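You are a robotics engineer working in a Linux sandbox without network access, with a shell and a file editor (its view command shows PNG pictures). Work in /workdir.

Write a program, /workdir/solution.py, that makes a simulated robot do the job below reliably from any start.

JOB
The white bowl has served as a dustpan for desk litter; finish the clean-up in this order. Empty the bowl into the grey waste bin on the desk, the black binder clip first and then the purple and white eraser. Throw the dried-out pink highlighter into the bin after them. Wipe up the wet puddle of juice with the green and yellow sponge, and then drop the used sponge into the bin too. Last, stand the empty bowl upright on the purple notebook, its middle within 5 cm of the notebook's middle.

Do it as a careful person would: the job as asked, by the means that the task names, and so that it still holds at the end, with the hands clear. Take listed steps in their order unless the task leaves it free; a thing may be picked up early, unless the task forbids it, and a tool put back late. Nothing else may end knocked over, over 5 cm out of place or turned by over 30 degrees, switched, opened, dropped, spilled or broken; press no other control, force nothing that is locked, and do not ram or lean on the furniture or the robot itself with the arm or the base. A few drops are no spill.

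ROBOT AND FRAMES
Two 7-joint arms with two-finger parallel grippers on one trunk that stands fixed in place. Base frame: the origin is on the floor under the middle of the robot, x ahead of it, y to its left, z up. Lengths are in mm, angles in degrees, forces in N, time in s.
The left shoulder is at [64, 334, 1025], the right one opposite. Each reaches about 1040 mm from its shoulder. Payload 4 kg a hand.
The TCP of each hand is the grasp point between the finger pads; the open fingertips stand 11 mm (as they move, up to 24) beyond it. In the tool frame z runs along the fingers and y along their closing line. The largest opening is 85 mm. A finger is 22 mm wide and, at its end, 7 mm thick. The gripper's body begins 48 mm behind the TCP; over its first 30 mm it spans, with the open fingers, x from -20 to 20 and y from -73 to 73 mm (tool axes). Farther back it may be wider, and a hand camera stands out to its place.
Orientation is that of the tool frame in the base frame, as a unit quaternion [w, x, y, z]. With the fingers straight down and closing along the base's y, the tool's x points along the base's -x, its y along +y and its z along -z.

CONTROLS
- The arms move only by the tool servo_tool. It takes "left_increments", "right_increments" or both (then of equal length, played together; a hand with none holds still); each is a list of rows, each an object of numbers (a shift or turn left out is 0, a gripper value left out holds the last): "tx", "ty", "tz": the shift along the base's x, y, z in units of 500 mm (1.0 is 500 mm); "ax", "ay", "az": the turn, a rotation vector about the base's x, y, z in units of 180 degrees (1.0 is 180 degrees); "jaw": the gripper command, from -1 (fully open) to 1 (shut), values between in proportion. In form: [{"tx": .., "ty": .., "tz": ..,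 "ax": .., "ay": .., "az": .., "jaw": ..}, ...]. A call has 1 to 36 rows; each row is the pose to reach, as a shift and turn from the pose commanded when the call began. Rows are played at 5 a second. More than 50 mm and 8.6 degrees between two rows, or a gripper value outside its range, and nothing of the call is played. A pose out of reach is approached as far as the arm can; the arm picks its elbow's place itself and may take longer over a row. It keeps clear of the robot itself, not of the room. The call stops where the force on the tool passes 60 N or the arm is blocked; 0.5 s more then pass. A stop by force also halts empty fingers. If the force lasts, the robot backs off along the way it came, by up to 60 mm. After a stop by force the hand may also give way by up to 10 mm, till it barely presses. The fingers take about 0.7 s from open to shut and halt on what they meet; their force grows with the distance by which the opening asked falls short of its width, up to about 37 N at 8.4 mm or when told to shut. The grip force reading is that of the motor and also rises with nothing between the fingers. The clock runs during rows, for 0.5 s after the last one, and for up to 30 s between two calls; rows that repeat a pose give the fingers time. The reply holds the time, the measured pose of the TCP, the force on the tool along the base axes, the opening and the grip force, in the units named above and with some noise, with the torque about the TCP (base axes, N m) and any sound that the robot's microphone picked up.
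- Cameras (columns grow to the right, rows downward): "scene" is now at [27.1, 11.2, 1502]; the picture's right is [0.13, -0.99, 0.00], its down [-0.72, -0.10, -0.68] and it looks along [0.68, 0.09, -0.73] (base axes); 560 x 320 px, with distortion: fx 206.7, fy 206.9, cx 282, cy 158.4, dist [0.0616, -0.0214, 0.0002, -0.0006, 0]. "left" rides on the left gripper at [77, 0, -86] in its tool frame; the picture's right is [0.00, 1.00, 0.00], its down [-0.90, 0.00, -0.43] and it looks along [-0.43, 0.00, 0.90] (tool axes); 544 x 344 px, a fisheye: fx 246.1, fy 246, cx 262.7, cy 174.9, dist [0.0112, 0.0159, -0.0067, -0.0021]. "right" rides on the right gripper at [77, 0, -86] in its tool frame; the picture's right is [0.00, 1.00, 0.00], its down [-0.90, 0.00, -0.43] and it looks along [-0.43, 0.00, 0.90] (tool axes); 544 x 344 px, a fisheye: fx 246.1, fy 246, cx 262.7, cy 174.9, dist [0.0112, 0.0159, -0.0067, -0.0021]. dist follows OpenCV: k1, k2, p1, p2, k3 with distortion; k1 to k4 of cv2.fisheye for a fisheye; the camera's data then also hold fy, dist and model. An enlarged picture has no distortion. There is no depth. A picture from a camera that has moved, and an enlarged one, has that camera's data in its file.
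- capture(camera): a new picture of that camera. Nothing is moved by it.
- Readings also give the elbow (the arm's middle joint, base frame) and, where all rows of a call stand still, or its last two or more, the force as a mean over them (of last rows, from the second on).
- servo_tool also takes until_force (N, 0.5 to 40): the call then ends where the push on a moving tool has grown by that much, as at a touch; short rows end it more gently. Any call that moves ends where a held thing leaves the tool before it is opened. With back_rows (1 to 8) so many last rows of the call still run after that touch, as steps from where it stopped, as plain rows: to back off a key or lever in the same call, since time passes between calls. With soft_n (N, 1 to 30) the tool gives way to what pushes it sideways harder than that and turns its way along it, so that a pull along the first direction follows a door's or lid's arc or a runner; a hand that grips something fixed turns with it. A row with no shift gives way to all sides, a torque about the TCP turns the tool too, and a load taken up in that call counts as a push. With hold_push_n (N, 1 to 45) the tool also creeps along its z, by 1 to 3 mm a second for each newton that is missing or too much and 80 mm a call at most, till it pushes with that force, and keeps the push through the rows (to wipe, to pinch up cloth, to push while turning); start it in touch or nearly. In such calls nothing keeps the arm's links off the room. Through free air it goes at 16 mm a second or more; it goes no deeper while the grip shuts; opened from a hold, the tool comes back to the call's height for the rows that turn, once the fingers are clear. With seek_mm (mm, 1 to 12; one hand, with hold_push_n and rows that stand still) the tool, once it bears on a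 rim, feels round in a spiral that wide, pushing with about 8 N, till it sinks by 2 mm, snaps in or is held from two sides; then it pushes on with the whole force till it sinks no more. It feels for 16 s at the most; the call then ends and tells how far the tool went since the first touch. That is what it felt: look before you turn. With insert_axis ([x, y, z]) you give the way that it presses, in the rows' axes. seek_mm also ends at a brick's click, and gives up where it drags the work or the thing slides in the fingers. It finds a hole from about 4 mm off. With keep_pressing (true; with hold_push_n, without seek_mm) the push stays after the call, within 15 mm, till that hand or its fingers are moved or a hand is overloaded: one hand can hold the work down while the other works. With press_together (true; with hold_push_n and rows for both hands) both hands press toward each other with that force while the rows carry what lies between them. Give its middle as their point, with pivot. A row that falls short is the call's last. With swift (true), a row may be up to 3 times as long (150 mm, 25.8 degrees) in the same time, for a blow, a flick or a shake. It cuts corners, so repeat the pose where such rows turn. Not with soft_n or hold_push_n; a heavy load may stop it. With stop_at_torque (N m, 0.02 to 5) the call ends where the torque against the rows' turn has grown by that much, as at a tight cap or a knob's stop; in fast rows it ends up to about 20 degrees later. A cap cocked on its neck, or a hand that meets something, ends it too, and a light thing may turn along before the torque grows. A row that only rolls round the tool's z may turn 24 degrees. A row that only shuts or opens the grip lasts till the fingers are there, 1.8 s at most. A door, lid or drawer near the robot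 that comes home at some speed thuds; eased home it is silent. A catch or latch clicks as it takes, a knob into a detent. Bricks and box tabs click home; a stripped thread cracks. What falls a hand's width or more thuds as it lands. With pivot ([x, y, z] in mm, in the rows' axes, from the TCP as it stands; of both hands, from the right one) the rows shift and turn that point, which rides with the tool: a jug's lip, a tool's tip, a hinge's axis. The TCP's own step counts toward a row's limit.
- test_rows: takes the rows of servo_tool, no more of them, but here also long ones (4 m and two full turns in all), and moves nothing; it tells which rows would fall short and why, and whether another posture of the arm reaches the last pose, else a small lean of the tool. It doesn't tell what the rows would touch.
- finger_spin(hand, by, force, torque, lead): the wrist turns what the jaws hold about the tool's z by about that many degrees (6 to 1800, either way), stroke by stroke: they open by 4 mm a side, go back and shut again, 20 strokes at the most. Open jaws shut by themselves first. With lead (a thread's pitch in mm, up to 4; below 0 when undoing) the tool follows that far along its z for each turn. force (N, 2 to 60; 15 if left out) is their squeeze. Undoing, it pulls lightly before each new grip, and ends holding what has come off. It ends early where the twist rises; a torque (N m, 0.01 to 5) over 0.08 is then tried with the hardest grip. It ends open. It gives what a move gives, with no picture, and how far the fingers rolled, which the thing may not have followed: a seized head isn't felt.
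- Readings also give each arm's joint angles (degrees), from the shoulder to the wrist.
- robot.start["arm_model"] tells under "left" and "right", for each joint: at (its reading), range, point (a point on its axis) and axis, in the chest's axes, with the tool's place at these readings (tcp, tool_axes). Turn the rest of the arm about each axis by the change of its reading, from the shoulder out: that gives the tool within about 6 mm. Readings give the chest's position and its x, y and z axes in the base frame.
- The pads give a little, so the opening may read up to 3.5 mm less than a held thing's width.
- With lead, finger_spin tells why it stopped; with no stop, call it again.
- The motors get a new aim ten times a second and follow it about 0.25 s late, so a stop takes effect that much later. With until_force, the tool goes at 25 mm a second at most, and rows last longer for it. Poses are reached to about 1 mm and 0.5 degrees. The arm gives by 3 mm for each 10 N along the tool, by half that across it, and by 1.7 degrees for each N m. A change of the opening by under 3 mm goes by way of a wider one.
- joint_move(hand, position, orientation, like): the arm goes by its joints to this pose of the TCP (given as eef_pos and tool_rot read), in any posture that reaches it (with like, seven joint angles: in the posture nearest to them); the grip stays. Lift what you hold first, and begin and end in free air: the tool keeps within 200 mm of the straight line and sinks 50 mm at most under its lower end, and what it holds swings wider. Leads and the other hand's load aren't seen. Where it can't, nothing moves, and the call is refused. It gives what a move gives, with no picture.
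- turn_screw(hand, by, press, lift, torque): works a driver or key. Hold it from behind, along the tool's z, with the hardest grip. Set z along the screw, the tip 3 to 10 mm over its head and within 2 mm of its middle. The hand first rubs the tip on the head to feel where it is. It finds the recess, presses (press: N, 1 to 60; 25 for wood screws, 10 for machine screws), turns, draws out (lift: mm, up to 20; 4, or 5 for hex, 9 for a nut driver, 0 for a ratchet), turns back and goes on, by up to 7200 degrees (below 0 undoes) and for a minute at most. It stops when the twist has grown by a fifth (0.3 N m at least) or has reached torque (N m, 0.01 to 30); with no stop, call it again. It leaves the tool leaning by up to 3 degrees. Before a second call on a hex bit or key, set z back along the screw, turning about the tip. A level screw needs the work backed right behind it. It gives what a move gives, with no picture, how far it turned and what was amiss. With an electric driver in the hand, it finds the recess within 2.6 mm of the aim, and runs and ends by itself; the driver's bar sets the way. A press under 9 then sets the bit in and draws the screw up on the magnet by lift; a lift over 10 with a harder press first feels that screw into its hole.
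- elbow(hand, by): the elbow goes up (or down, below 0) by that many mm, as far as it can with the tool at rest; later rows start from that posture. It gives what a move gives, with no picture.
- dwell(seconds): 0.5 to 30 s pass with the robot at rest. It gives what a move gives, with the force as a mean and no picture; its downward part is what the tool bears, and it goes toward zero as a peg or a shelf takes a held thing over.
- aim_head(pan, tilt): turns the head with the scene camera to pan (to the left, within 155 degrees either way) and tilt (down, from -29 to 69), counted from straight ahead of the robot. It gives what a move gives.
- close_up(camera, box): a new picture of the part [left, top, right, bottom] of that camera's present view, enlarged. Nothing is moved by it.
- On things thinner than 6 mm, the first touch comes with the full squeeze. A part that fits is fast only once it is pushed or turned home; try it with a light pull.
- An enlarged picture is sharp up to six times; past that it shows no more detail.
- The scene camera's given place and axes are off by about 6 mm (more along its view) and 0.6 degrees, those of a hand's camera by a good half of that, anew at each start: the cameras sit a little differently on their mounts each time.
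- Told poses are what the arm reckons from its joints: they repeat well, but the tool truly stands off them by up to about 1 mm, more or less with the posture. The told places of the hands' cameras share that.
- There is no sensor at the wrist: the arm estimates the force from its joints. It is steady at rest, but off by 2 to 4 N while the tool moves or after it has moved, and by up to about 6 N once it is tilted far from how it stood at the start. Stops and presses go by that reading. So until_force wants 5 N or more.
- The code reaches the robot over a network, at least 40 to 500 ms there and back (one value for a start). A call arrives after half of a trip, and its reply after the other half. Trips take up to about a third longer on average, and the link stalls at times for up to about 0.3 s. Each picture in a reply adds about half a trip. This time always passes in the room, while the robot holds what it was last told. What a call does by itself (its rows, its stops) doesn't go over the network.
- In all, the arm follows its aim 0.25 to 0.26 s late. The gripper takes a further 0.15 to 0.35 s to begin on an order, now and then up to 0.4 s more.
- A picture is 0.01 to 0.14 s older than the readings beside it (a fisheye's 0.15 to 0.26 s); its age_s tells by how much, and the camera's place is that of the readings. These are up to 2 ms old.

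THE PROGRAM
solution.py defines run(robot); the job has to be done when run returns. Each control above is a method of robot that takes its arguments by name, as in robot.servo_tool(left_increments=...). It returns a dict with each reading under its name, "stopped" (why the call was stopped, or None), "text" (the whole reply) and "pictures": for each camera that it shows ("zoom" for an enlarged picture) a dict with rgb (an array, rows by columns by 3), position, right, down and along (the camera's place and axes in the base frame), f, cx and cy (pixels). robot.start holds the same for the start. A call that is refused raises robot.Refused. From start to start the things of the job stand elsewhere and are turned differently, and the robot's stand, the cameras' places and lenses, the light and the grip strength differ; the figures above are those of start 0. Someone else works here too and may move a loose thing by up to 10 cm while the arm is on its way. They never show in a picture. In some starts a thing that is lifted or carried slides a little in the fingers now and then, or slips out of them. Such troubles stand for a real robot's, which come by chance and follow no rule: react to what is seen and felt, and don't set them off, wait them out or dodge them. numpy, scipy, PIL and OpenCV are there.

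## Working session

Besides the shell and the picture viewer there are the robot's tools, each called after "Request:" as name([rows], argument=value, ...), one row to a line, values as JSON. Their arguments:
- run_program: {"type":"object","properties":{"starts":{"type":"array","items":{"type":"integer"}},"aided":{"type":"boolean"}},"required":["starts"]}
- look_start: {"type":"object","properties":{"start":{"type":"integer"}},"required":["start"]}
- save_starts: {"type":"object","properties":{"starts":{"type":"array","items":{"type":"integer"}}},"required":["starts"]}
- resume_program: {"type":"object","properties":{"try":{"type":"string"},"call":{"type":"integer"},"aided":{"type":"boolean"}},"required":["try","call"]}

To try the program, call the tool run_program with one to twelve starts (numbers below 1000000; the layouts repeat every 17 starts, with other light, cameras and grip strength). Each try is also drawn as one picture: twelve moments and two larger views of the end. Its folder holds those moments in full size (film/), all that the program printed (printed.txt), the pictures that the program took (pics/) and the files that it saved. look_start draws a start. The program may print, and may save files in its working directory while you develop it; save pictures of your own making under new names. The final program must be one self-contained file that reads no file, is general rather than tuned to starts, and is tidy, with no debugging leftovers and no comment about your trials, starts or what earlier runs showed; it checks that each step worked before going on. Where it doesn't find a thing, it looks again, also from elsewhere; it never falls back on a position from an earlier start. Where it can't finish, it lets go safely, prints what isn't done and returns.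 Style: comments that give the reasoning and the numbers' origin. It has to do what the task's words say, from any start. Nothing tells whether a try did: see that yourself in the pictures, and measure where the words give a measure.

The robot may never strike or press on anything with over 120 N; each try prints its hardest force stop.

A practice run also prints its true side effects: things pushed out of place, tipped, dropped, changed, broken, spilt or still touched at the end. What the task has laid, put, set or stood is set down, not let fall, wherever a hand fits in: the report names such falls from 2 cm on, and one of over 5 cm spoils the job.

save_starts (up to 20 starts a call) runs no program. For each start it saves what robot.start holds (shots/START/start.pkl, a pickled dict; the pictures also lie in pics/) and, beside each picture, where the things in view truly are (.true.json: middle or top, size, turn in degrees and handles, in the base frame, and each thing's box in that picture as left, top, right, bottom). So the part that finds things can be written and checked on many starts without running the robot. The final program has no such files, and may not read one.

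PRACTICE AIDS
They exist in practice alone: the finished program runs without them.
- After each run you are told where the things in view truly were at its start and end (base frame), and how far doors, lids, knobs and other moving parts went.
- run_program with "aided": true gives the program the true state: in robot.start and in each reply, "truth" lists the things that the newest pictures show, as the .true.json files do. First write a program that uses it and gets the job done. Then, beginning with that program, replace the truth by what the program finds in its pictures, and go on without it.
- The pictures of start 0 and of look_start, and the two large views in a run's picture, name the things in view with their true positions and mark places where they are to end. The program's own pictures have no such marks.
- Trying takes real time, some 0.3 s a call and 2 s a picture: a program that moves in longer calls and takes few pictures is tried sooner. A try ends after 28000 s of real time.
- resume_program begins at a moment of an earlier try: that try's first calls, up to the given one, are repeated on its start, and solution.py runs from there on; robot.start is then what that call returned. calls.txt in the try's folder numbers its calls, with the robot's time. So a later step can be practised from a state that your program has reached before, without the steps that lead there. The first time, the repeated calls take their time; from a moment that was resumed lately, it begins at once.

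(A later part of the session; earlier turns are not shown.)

View /workdir/view/g0.png

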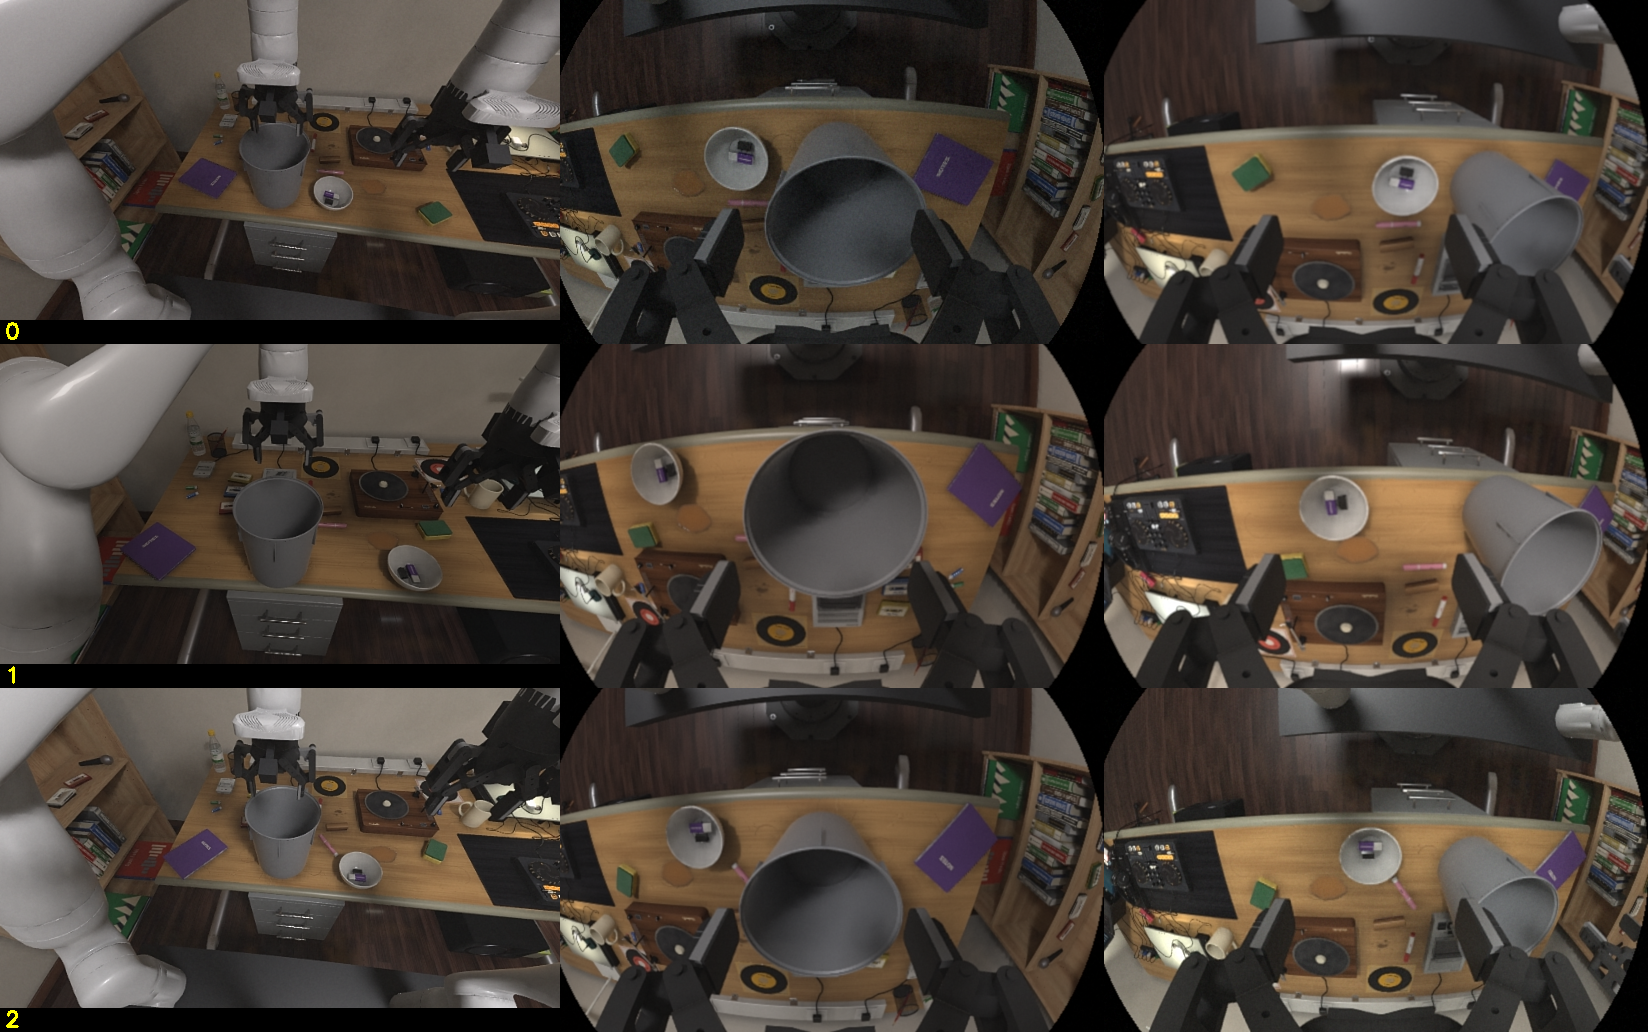

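View /workdir/view/g1.png

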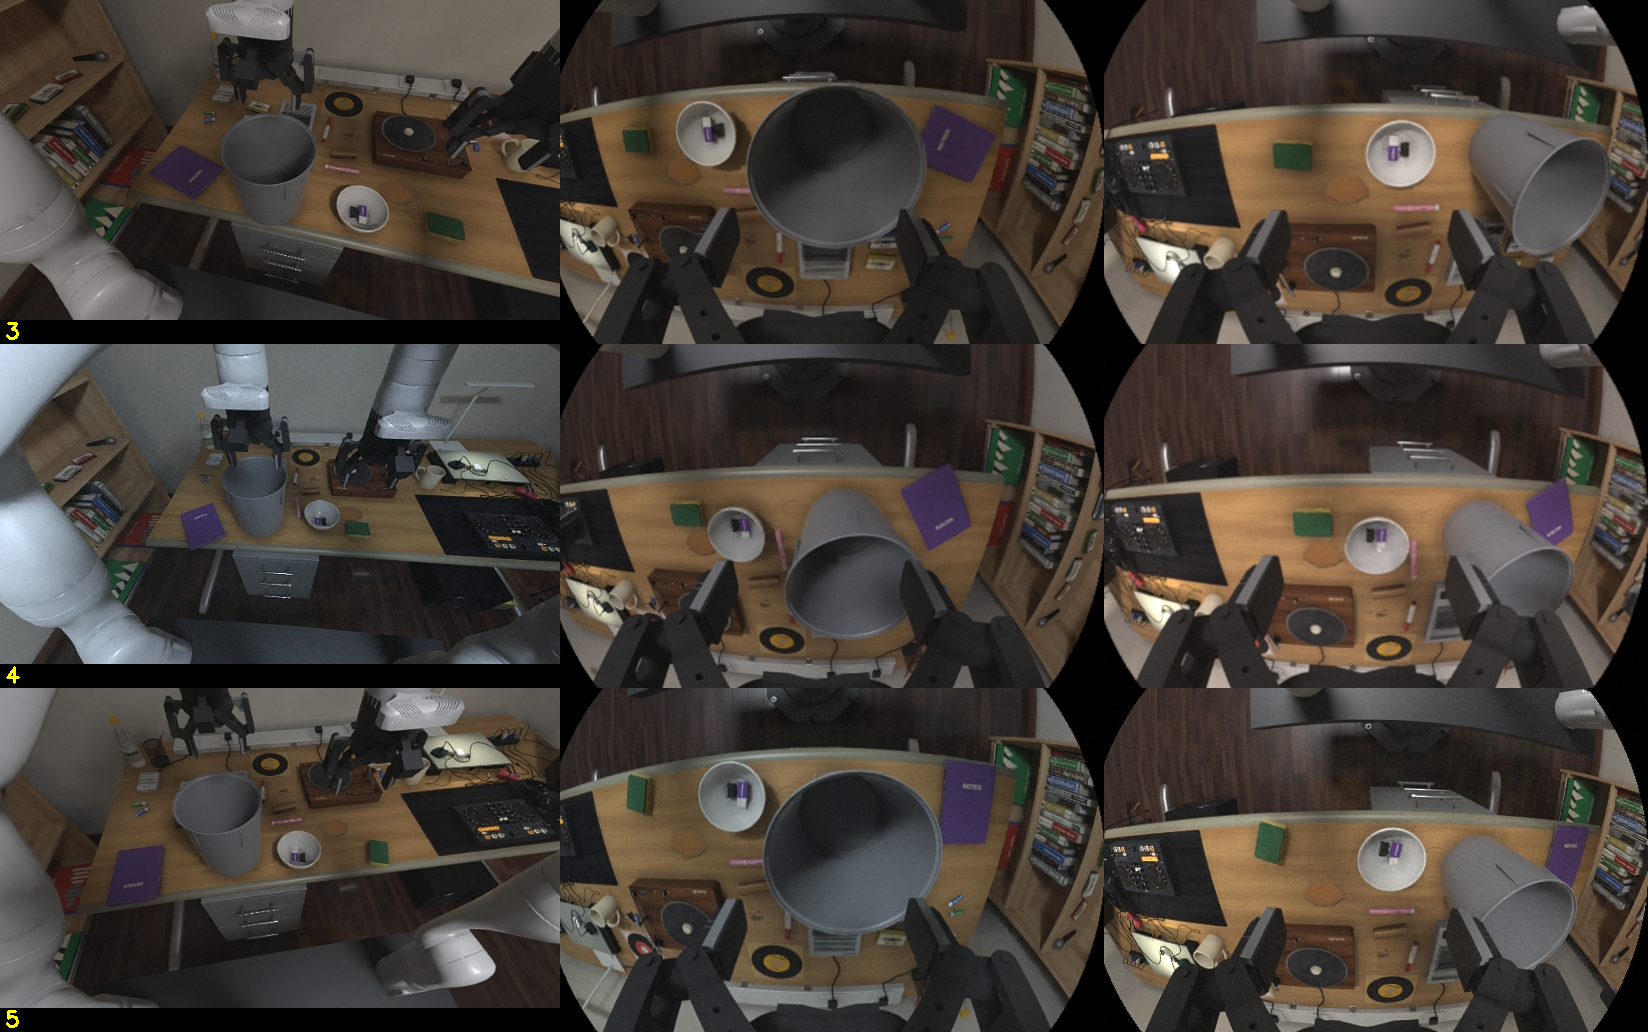

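View /workdir/view/g2.png

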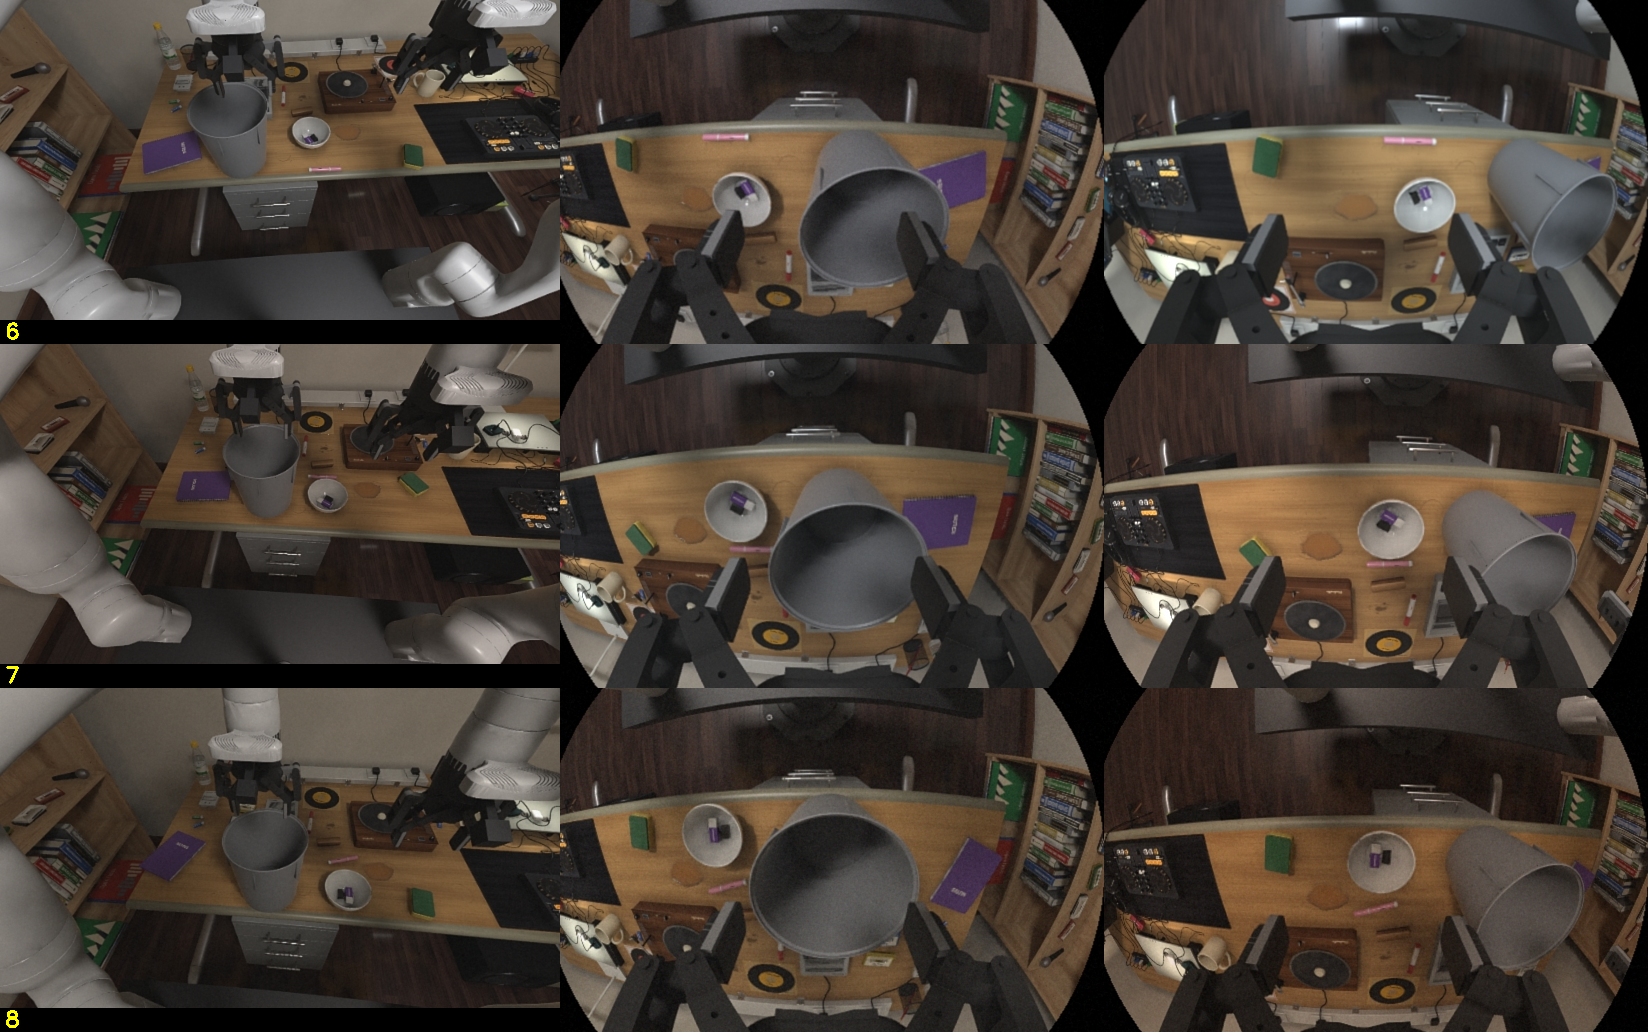

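View /workdir/view/g3.png

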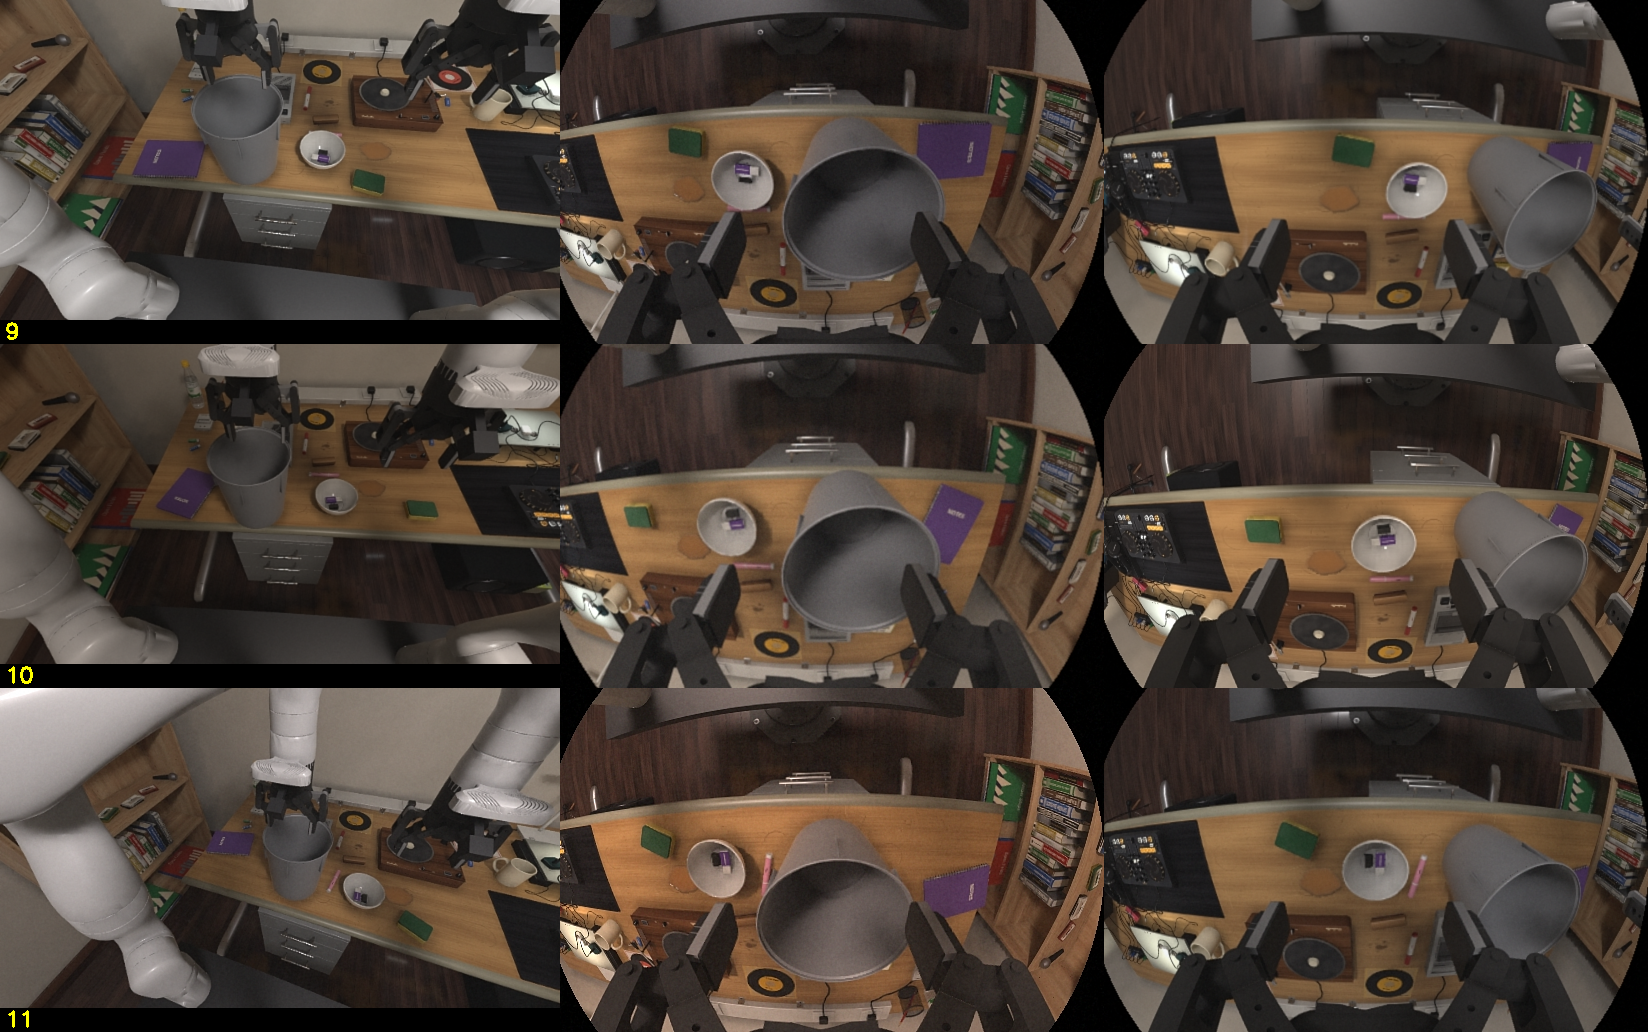

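View /workdir/view/g4.png

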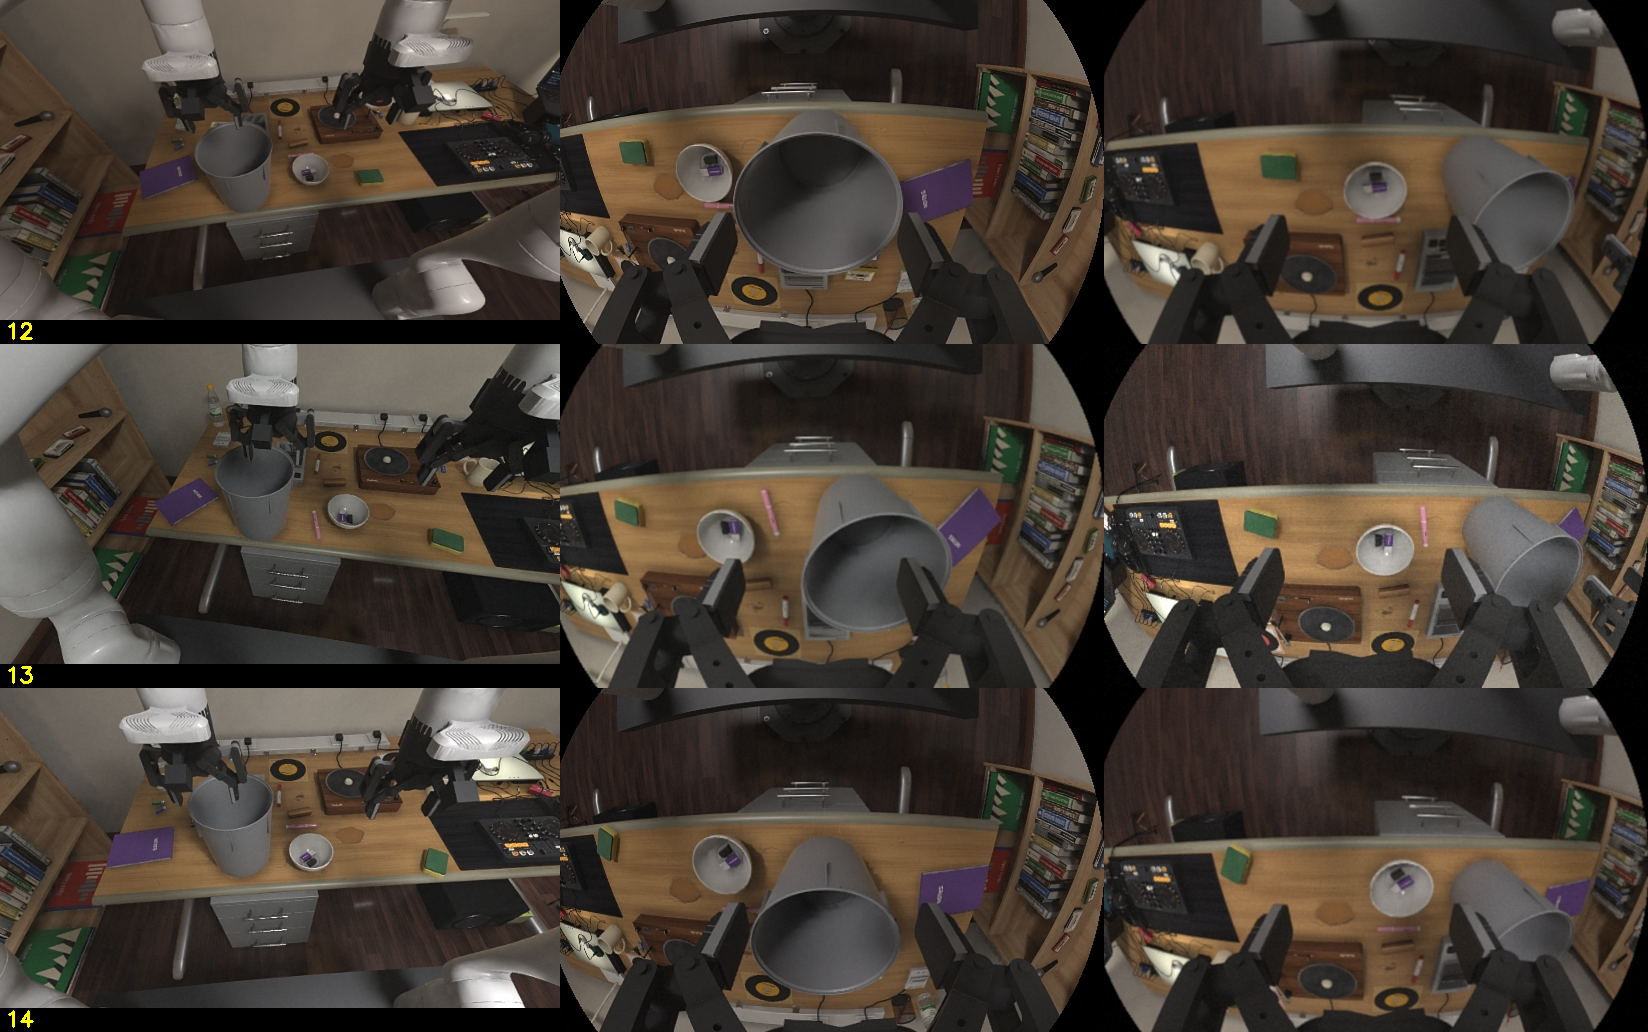

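View /workdir/view/g5.png

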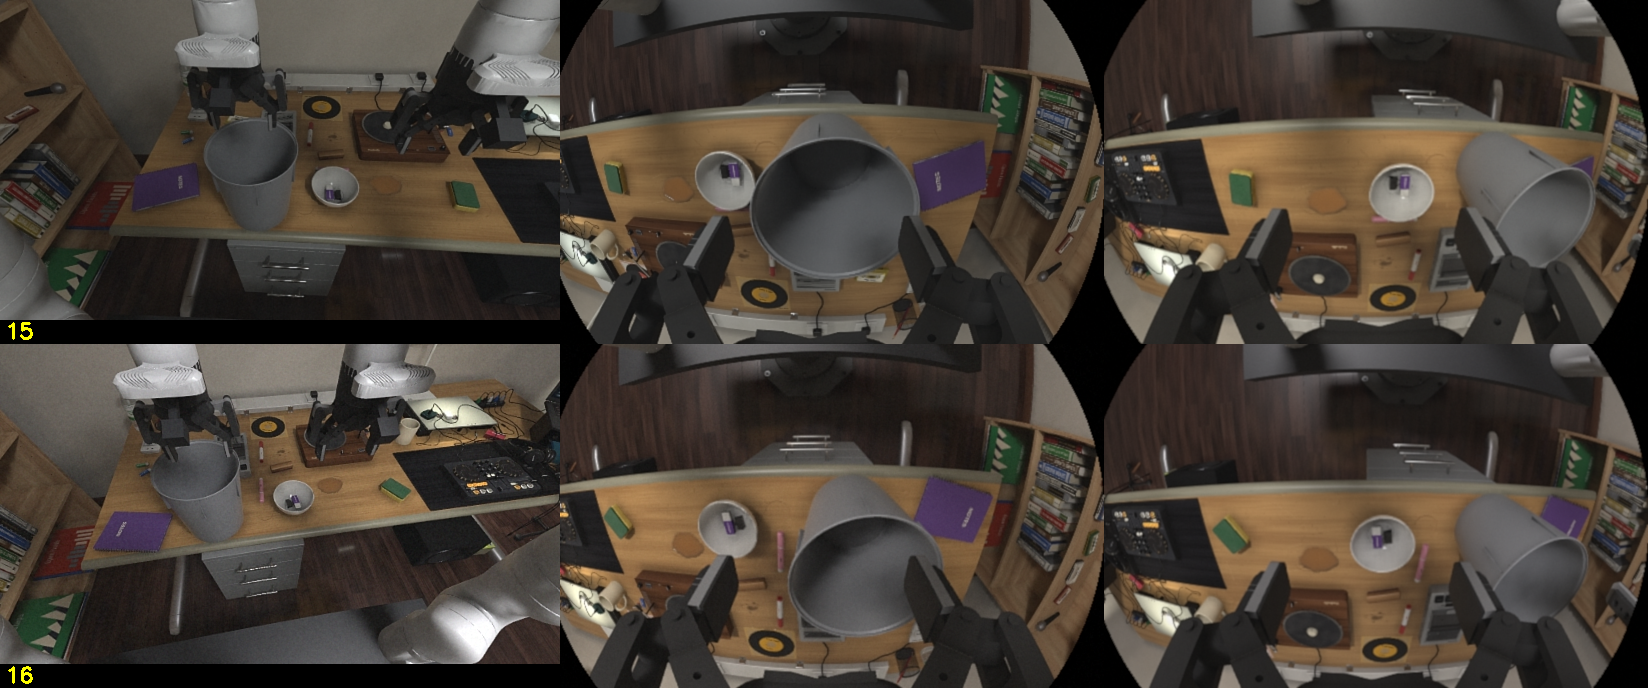

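```bash
cd /workdir; cat > solution.py <<'E'
import numpy as np, cv2, time, pickle
from scipy.spatial.transform import Rotation as R
def q2R(q): return R.from_quat([q[1],q[2],q[3],q[0]])
def show(r,tag):
    print('---',tag,list(r.keys()),{c:(p['rgb'].shape,[k for k in p]) for c,p in r.get('pictures',{}).items()})
    print(r['text'])
def move(robot,hand,p0,p1,jaw=None):
    d=np.array(p1,float)-p0
    n=int(np.ceil(np.linalg.norm(d)/40))+1
    rows=[dict(tx=d[0]*k/n/500,ty=d[1]*k/n/500,tz=d[2]*k/n/500) for k in range(1,n+1)]
    rows+= [dict(rows[-1])]*2
    if jaw is not None:
        for r in rows: r['jaw']=jaw
    return robot.servo_tool(**{hand+'_increments':rows})
def run(robot):
    s=robot.start
    print([a for a in dir(robot) if not a.startswith('_')])
    T={t['name']:t for t in s['truth']} if isinstance(s['truth'],list) else s['truth']
    print(T)
    b=np.array(T['cereal bowl']['centre'])
    p=np.array(s['right_eef_pos'])
    t=time.time()
    r=move(robot,'right',p,[b[0],b[1]-30,1100]); show(r,'move'); print(time.time()-t)
    p=np.array([b[0],b[1]-30,1100])
    r=move(robot,'right',p,[b[0]+20,b[1],880]); show(r,'move'); print(time.time()-t)
    r=robot.capture(camera='right'); show(r,'cap'); print(time.time()-t)
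    r=robot.close_up(camera='right',box=[200,110,330,240]); show(r,'zoom'); print({k:v for k,v in r['pictures']['zoom'].items() if k!='rgb'}); print(time.time()-t)
    r=robot.close_up(camera='right',box=[120,30,420,330]); show(r,'zoom'); print({k:v for k,v in r['pictures']['zoom'].items() if k!='rgb'})
    r=robot.close_up(camera='scene',box=[260,60,460,230]); show(r,'zoom')
    r=robot.close_up(camera='left',box=[60,60,260,230]); show(r,'zoom')
    r=robot.test_rows(left_increments=[dict(tx=0.3,ty=-1.0,tz=-0.5)]); show(r,'test')
    r=robot.test_rows(left_increments=[dict(tx=0.1,ty=0.3,tz=-0.5)]); show(r,'test')
    r=robot.dwell(seconds=0.5); show(r,'dwell')
    r=robot.aim_head(pan=-20,tilt=50); show(r,'head')
E
```

```text
(no output)
```

Request:
run_program(starts=[0], aided=true)

```text
start 0: the program ran to its end; ended at 10 s after 11 calls; force stops 0; side effects: sponge was laid on the spill, not wiped over it; picture: runs/002_start0/film.png
truly, at the start (base frame, mm): binder clip middle [494.0, -123.0, 766.0], turned -102.0 degrees; waste bin middle [525.0, 100.0, 885.0], turned -90.0 degrees; eraser middle [506.0, -130.0, 770.0], turned -103.0 degrees; highlighter middle [640.0, -130.0, 758.0], turned -90.0 degrees; sponge middle [476.0, -508.0, 766.0]; cereal bowl middle [494.0, -128.0, 784.0], turned 168.0 degrees; notebook middle [550.0, 412.0, 756.0], turned 160.0 degrees
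truly, at the end (base frame, mm): binder clip middle [494.0, -123.0, 766.0], turned -102.0 degrees; waste bin middle [525.0, 100.0, 885.0], turned -90.0 degrees; eraser middle [506.0, -130.0, 770.0], turned -103.0 degrees; highlighter middle [640.0, -130.0, 758.0], turned -90.0 degrees; sponge middle [476.0, -508.0, 766.0]; cereal bowl middle [494.0, -128.0, 784.0], turned 168.0 degrees; notebook middle [550.0, 412.0, 756.0], turned 160.0 degrees; velvet record brush middle [710.0, -130.0, 763.0], turned -80.0 degrees; marker pen middle [830.0, -55.0, 759.0], turned -5.0 degrees; tape recorder lid middle [787.0, 80.0, 807.0], turned to -0.0 degrees (shut 0.0, open 100.0); tape recorder middle [810.0, 80.0, 778.0], turned -90.0 degrees; platter middle [828.0, -350.0, 807.0], turned to -0.0 degrees (shut 0.0, open 360.0); top desk drawers desk drawer middle [581.0, 30.0, 504.0], slid to 0.0 (shut 0.0, open 385.0); record player middle [820.0, -390.0, 804.0], turned -90.0 degrees; record player start key middle [720.0, -485.0, 802.0], slid to -0.0 (shut 0.0, open 2.0)
truly, parts that move: tape recorder lid turns from 0 (shut) to 100 (open) degrees: -0 at the start, -0 to -0 on the way, -0 at the end; platter turns from 0 (shut) to 360 (open) degrees: -0 at the start, -0 to -0 on the way, -0 at the end; top desk drawers desk drawer slides from 0 (shut) to 385 (open) mm: 0 at the start, 0 to 0 on the way, 0 at the end; record player start key slides from 0 (shut) to 2 (open) mm: -0 at the start, -0 to -0 on the way, -0 at the end; speed switch slides from 0 (shut) to 30 (open) mm: 0 at the start, 0 to 0 on the way, 0 at the end
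pped', 'text', 'every row is in reach', 'truth', 'pictures'] {}
every row is in reach
--- dwell ['stopped', 'text', 'clock', 'left_eef_pos', 'left_tool_rot', 'left_contact_force', 'left_mean force', 'left_torque', 'left_gripper_width', 'left_finger_force', 'left_joint angles', 'left_elbow', 'right_eef_pos', 'right_tool_rot', 'right_contact_force', 'right_mean force', 'right_torque', 'right_gripper_width', 'right_finger_force', 'right_joint angles', 'right_elbow', 'chest position', 'chest axes', 'head pan, tilt', 'truth', 'pictures'] {}
clock: 8.5
left_eef_pos: [370.5, 66.5, 1210.6]
left_tool_rot: [0.0, 0.0, 1.0, 0.0]
left_contact_force: [-0.4, -0.4, 1.1]
left_mean force: [-0.47, -0.29, 1.0]
left_torque: [0.09, -0.04, -0.05]
left_gripper_width: 85.1
left_finger_force: 0.1
left_joint angles: [42.0, 14.5, 2.8, 59.3, -0.7, 106.3, 140.5]
left_elbow: [142.1, 262.9, 1432.0]
right_eef_pos: [513.6, -127.9, 880.2]
right_tool_rot: [0.0, 0.0, 1.0, 0.0]
right_contact_force: [-0.3, -0.6, -0.1]
right_mean force: [-0.29, -0.54, -0.09]
right_torque: [-0.03, 0.05, -0.02]
right_gripper_width: 85.1
right_finger_force: 0.1
right_joint angles: [33.1, 35.0, 14.6, 90.8, -10.0, 55.5, 164.7]
right_elbow: [265.9, -202.0, 1369.0]
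chest position: [0.1, -0.1, 1024.9]
chest axes: [[1.0, 0.0, 0.0], [0.0, 1.0, 0.0], [0.0, 0.0, 1.0]]
head pan, tilt: [7.7, 46.8]
--- head ['stopped', 'text', 'clock', 'left_eef_pos', 'left_tool_rot', 'left_contact_force', 'left_torque', 'left_gripper_width', 'left_finger_force', 'left_joint angles', 'left_elbow', 'right_eef_pos', 'right_tool_rot', 'right_contact_force', 'right_torque', 'right_gripper_width', 'right_finger_force', 'right_joint angles', 'right_elbow', 'chest position', 'chest axes', 'head pan, tilt', 'truth', 'pictures'] {}
clock: 10.1
left_eef_pos: [370.5, 66.5, 1210.6]
left_tool_rot: [0.0, 0.0, 1.0, 0.0]
left_contact_force: [-0.7, -0.6, 0.9]
left_torque: [0.08, -0.07, -0.07]
left_gripper_width: 85.1
left_finger_force: 0.0
left_joint angles: [42.0, 14.5, 2.8, 59.3, -0.7, 106.3, 140.5]
left_elbow: [142.1, 262.9, 1432.0]
right_eef_pos: [513.6, -127.9, 880.2]
right_tool_rot: [0.0, 0.0, 1.0, 0.0]
right_contact_force: [-0.4, -0.6, -0.1]
right_torque: [-0.01, 0.05, -0.01]
right_gripper_width: 85.1
right_finger_force: 0.0
right_joint angles: [33.1, 35.0, 14.6, 90.8, -10.0, 55.5, 164.7]
right_elbow: [265.9, -202.0, 1369.0]
chest position: [0.1, -0.1, 1024.9]
chest axes: [[1.0, 0.0, 0.0], [0.0, 1.0, 0.0], [0.0, 0.0, 1.0]]
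head pan, tilt: [-19.9, 50.0]
```

```bash
cd /workdir; ls -R runs/002_start0; cat runs/002_start0/calls.txt; cut -c1-900 runs/002_start0/printed.txt | grep -v -E '^(left_|chest|head|right_(t|g|f|e|j|c))' | head -70
```

```text
runs/002_start0:
calls.txt
film
film.png
pics
printed.txt
solution.py

runs/002_start0/film:
00_0s.png
01_0s.png
02_0s.png
03_5s.png
04_5s.png
05_5s.png
06_5s.png
07_5s.png
08_5s.png
09_10s.png
10_10s.png
11_10s.png

runs/002_start0/pics:
000_left.json
000_left.png
000_right.json
000_right.png
000_scene.json
000_scene.png
003_right.json
003_right.png
005_zoom.json
005_zoom.png
006_zoom.json
006_zoom.png
007_zoom.json
007_zoom.png
008_zoom.json
008_zoom.png
1 2.4 s servo_tool
2 5.0 s servo_tool
3 5.2 s capture
4 5.5 s close_up
5 5.9 s close_up
6 6.2 s close_up
7 6.6 s close_up
8 7.0 s test_rows
9 7.2 s test_rows
10 8.5 s dwell
11 10.1 s aim_head
['Refused', 'start']
{'binder clip': {'name': 'binder clip', 'centre': [494.0, -123.0, 766.0], 'size': [32.0, 53.0, 17.0], 'yaw': -102.0, 'tilt': 0, 'foot_top_z': [758.0, 775.0]}, 'waste bin': {'name': 'waste bin', 'centre': [525.0, 100.0, 885.0], 'size': [240.0, 240.0, 270.0], 'yaw': -90.0, 'tilt': 0, 'foot_top_z': [750.0, 1020.0]}, 'eraser': {'name': 'eraser', 'centre': [506.0, -130.0, 770.0], 'size': [62.0, 22.0, 12.0], 'yaw': -103.0, 'tilt': 4, 'foot_top_z': [763.0, 777.0]}, 'highlighter': {'name': 'highlighter', 'centre': [640.0, -130.0, 758.0], 'size': [122.0, 17.0, 17.0], 'yaw': -90.0, 'tilt': 0, 'foot_top_z': [750.0, 767.0]}, 'sponge': {'name': 'sponge', 'centre': [476.0, -508.0, 766.0], 'corners': [[524.0, -533.0, 753.0], [480.0, -454.0, 753.0], [428.0, -484.0, 767.0], [472.0, -562.0, 779.0]], 'top_z': 782.0}, 'cereal bowl': {'name': 'cereal bowl', 'centre': [494.0, -128.0, 784.0], 'size': [150.0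, 1
--- move ['stopped', 'text', 'clock', 'left_eef_pos', 'left_tool_rot', 'left_contact_force', 'left_mean force', 'left_torque', 'left_gripper_width', 'left_finger_force', 'left_joint angles', 'left_elbow', 'right_eef_pos', 'right_tool_rot', 'right_contact_force', 'right_mean force', 'right_torque', 'right_gripper_width', 'right_finger_force', 'right_joint angles', 'right_elbow', "right joints allow a turn about the tool's z of", 'chest position', 'chest axes', 'head pan, tilt', 'truth', 'pictures'] {}
clock: 2.4
right_mean force: [-0.3, -1.11, 0.98]
right joints allow a turn about the tool's z of: [360.0, -10.0]
2.8037075996398926
--- move ['stopped', 'text', 'clock', 'left_eef_pos', 'left_tool_rot', 'left_contact_force', 'left_mean force', 'left_torque', 'left_gripper_width', 'left_finger_force', 'left_joint angles', 'left_elbow', 'right_eef_pos', 'right_tool_rot', 'right_contact_force', 'right_mean force', 'right_torque', 'right_gripper_width', 'right_finger_force', 'right_joint angles', 'right_elbow', "right joints allow a turn about the tool's z of", 'chest position', 'chest axes', 'head pan, tilt', 'truth', 'pictures'] {}
clock: 5.0
right_mean force: [0.0, -0.33, -0.24]
right joints allow a turn about the tool's z of: [360.0, -70.0]
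4.9151692390441895
--- cap ['stopped', 'text', 'taken', 'truth', 'pictures'] {'right': ((344, 544, 3), ['position', 'right', 'down', 'along', 'f', 'cx', 'cy', 'fy', 'dist', 'model', 'age_s', 'rgb'])}
taken
6.262357950210571
--- zoom ['stopped', 'text', '3.99 times; it has an f, cx and cy of its own', 'truth', 'pictures'] {'zoom': ((544, 544, 3), ['position', 'right', 'down', 'along', 'f', 'cx', 'cy', 'age_s', 'rgb'])}
3.99 times; it has an f, cx and cy of its own
{'position': array([ 437.8, -127.3,  966.3]), 'right': array([-5.e-04,  1.e+00, -6.e-04]), 'down': array([9.030e-01, 8.000e-04, 4.296e-01]), 'along': array([ 4.296e-01, -3.000e-04, -9.030e-01]), 'f': 980.8, 'cx': 261.7, 'cy': 271.3, 'age_s': 0.194}
7.550498962402344
--- zoom ['stopped', 'text', '1.35 times; it has an f, cx and cy of its own', 'truth', 'pictures'] {'zoom': ((544, 544, 3), ['position', 'right', 'down', 'along', 'f', 'cx', 'cy', 'age_s', 'rgb'])}
1.35 times; it has an f, cx and cy of its own
{'position': array([ 437.8, -127.3,  966.3]), 'right': array([-5.e-04,  1.e+00, -6.e-04]), 'down': array([9.030e-01, 8.000e-04, 4.296e-01]), 'along': array([ 4.296e-01, -3.000e-04, -9.030e-01]), 'f': 331.3, 'cx': 254.2, 'cy': 259.5, 'age_s': 0.209}
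--- zoom ['stopped', 'text', '1.89 times; it has an f, cx and cy of its own', 'truth', 'pictures'] {'zoom': ((318, 560, 3), ['position', 'right', 'down', 'along', 'f', 'cx', 'cy', 'age_s', 'rgb'])}
1.89 times; it has an f, cx and cy of its own
--- zoom ['stopped', 'text', '1.91 times; it has an f, cx and cy of its own', 'truth', 'pictures'] {'zoom': ((544, 544, 3), ['position', 'right', 'down', 'along', 'f', 'cx', 'cy', 'age_s', 'rgb'])}
1.91 times; it has an f, cx and cy of its own
--- test ['stopped', 'text', 'left hand would fall short', 'truth', 'pictures'] {}
left hand would fall short: row 1 (row 1: the arm would meet the other arm; short by 449.0 mm and 0.0 degrees; no clear posture reaches the last pose from here)
--- test ['stopped', 'text', 'every row is in reach', 'truth', 'pictures'] {}
every row is in reach
--- dwell ['stopped', 'text', 'clock', 'left_eef_pos', 'left_tool_rot', 'left_contact_force', 'left_mean force', 'left_torque', 'left_gripper_width', 'left_finger_force', 'left_joint angles', 'left_elbow', 'right_eef_pos', 'right_tool_rot', 'right_contact_force', 'right_mean force', 'right_torque', 'right_gripper_width', 'right_finger_force', 'right_joint angles', 'right_elbow', 'chest position', 'chest axes', 'head pan, tilt', 'truth', 'pictures'] {}
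clock: 8.5
right_mean force: [-0.29, -0.54, -0.09]
--- head ['stopped', 'text', 'clock', 'left_eef_pos', 'left_tool_rot', 'left_contact_force', 'left_torque', 'left_gripper_width', 'left_finger_force', 'left_joint angles', 'left_elbow', 'right_eef_pos', 'right_tool_rot', 'right_contact_force', 'right_torque', 'right_gripper_width', 'right_finger_force', 'right_joint angles', 'right_elbow', 'chest position', 'chest axes', 'head pan, tilt', 'truth', 'pictures'] {}
clock: 10.1
```

View /workdir/runs/002_start0/film.png

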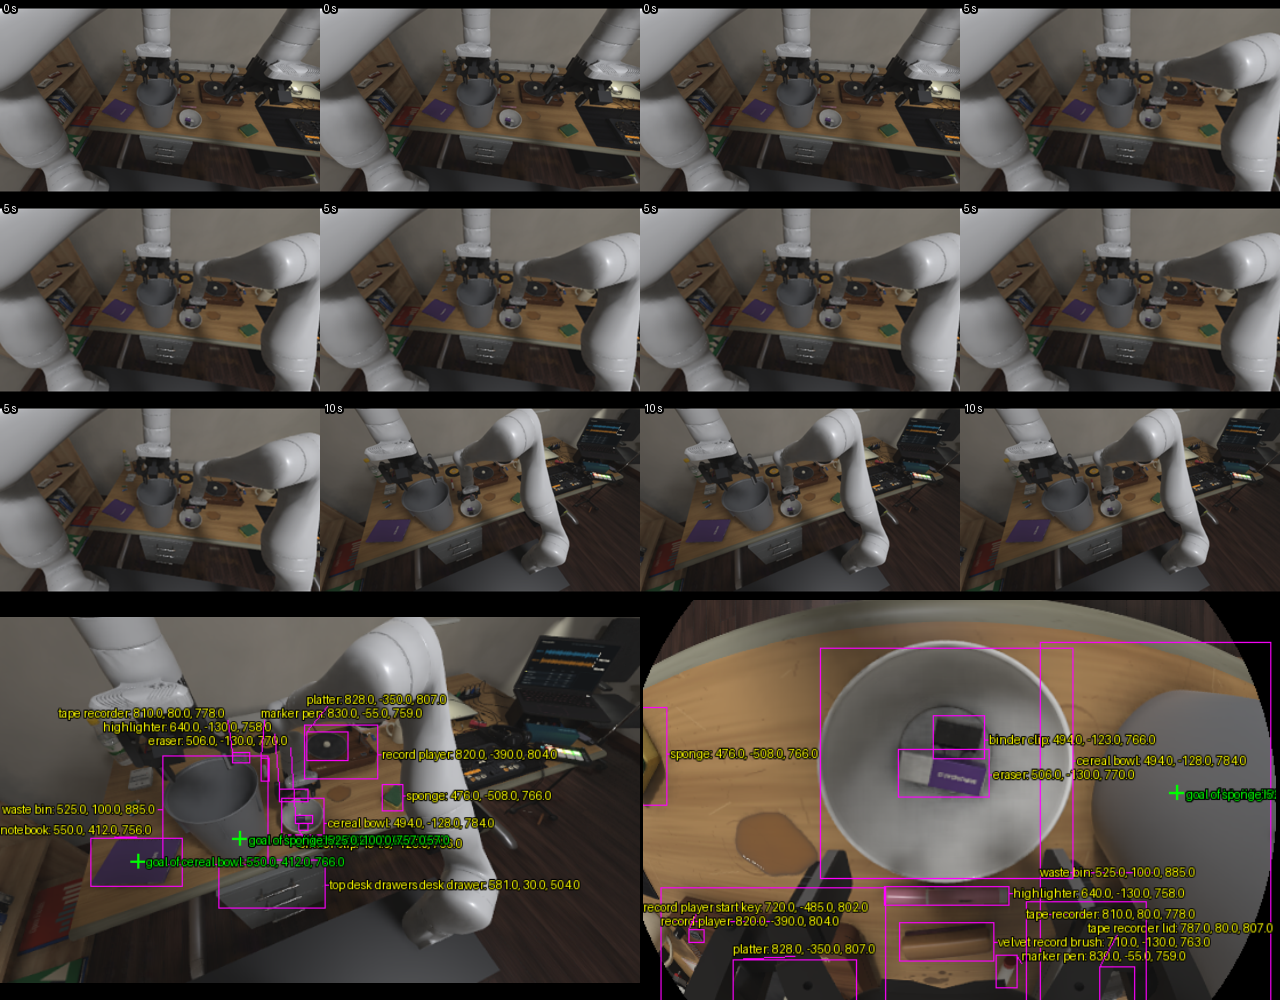

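```bash
cd /workdir; python3 -c "
import cv2,numpy as np
a=[cv2.imread(f'runs/002_start0/pics/00{i}_zoom.png') for i in (5,6,8)]
cv2.imwrite('view/a.png',np.hstack(a))"
```

```text
(no output)
```

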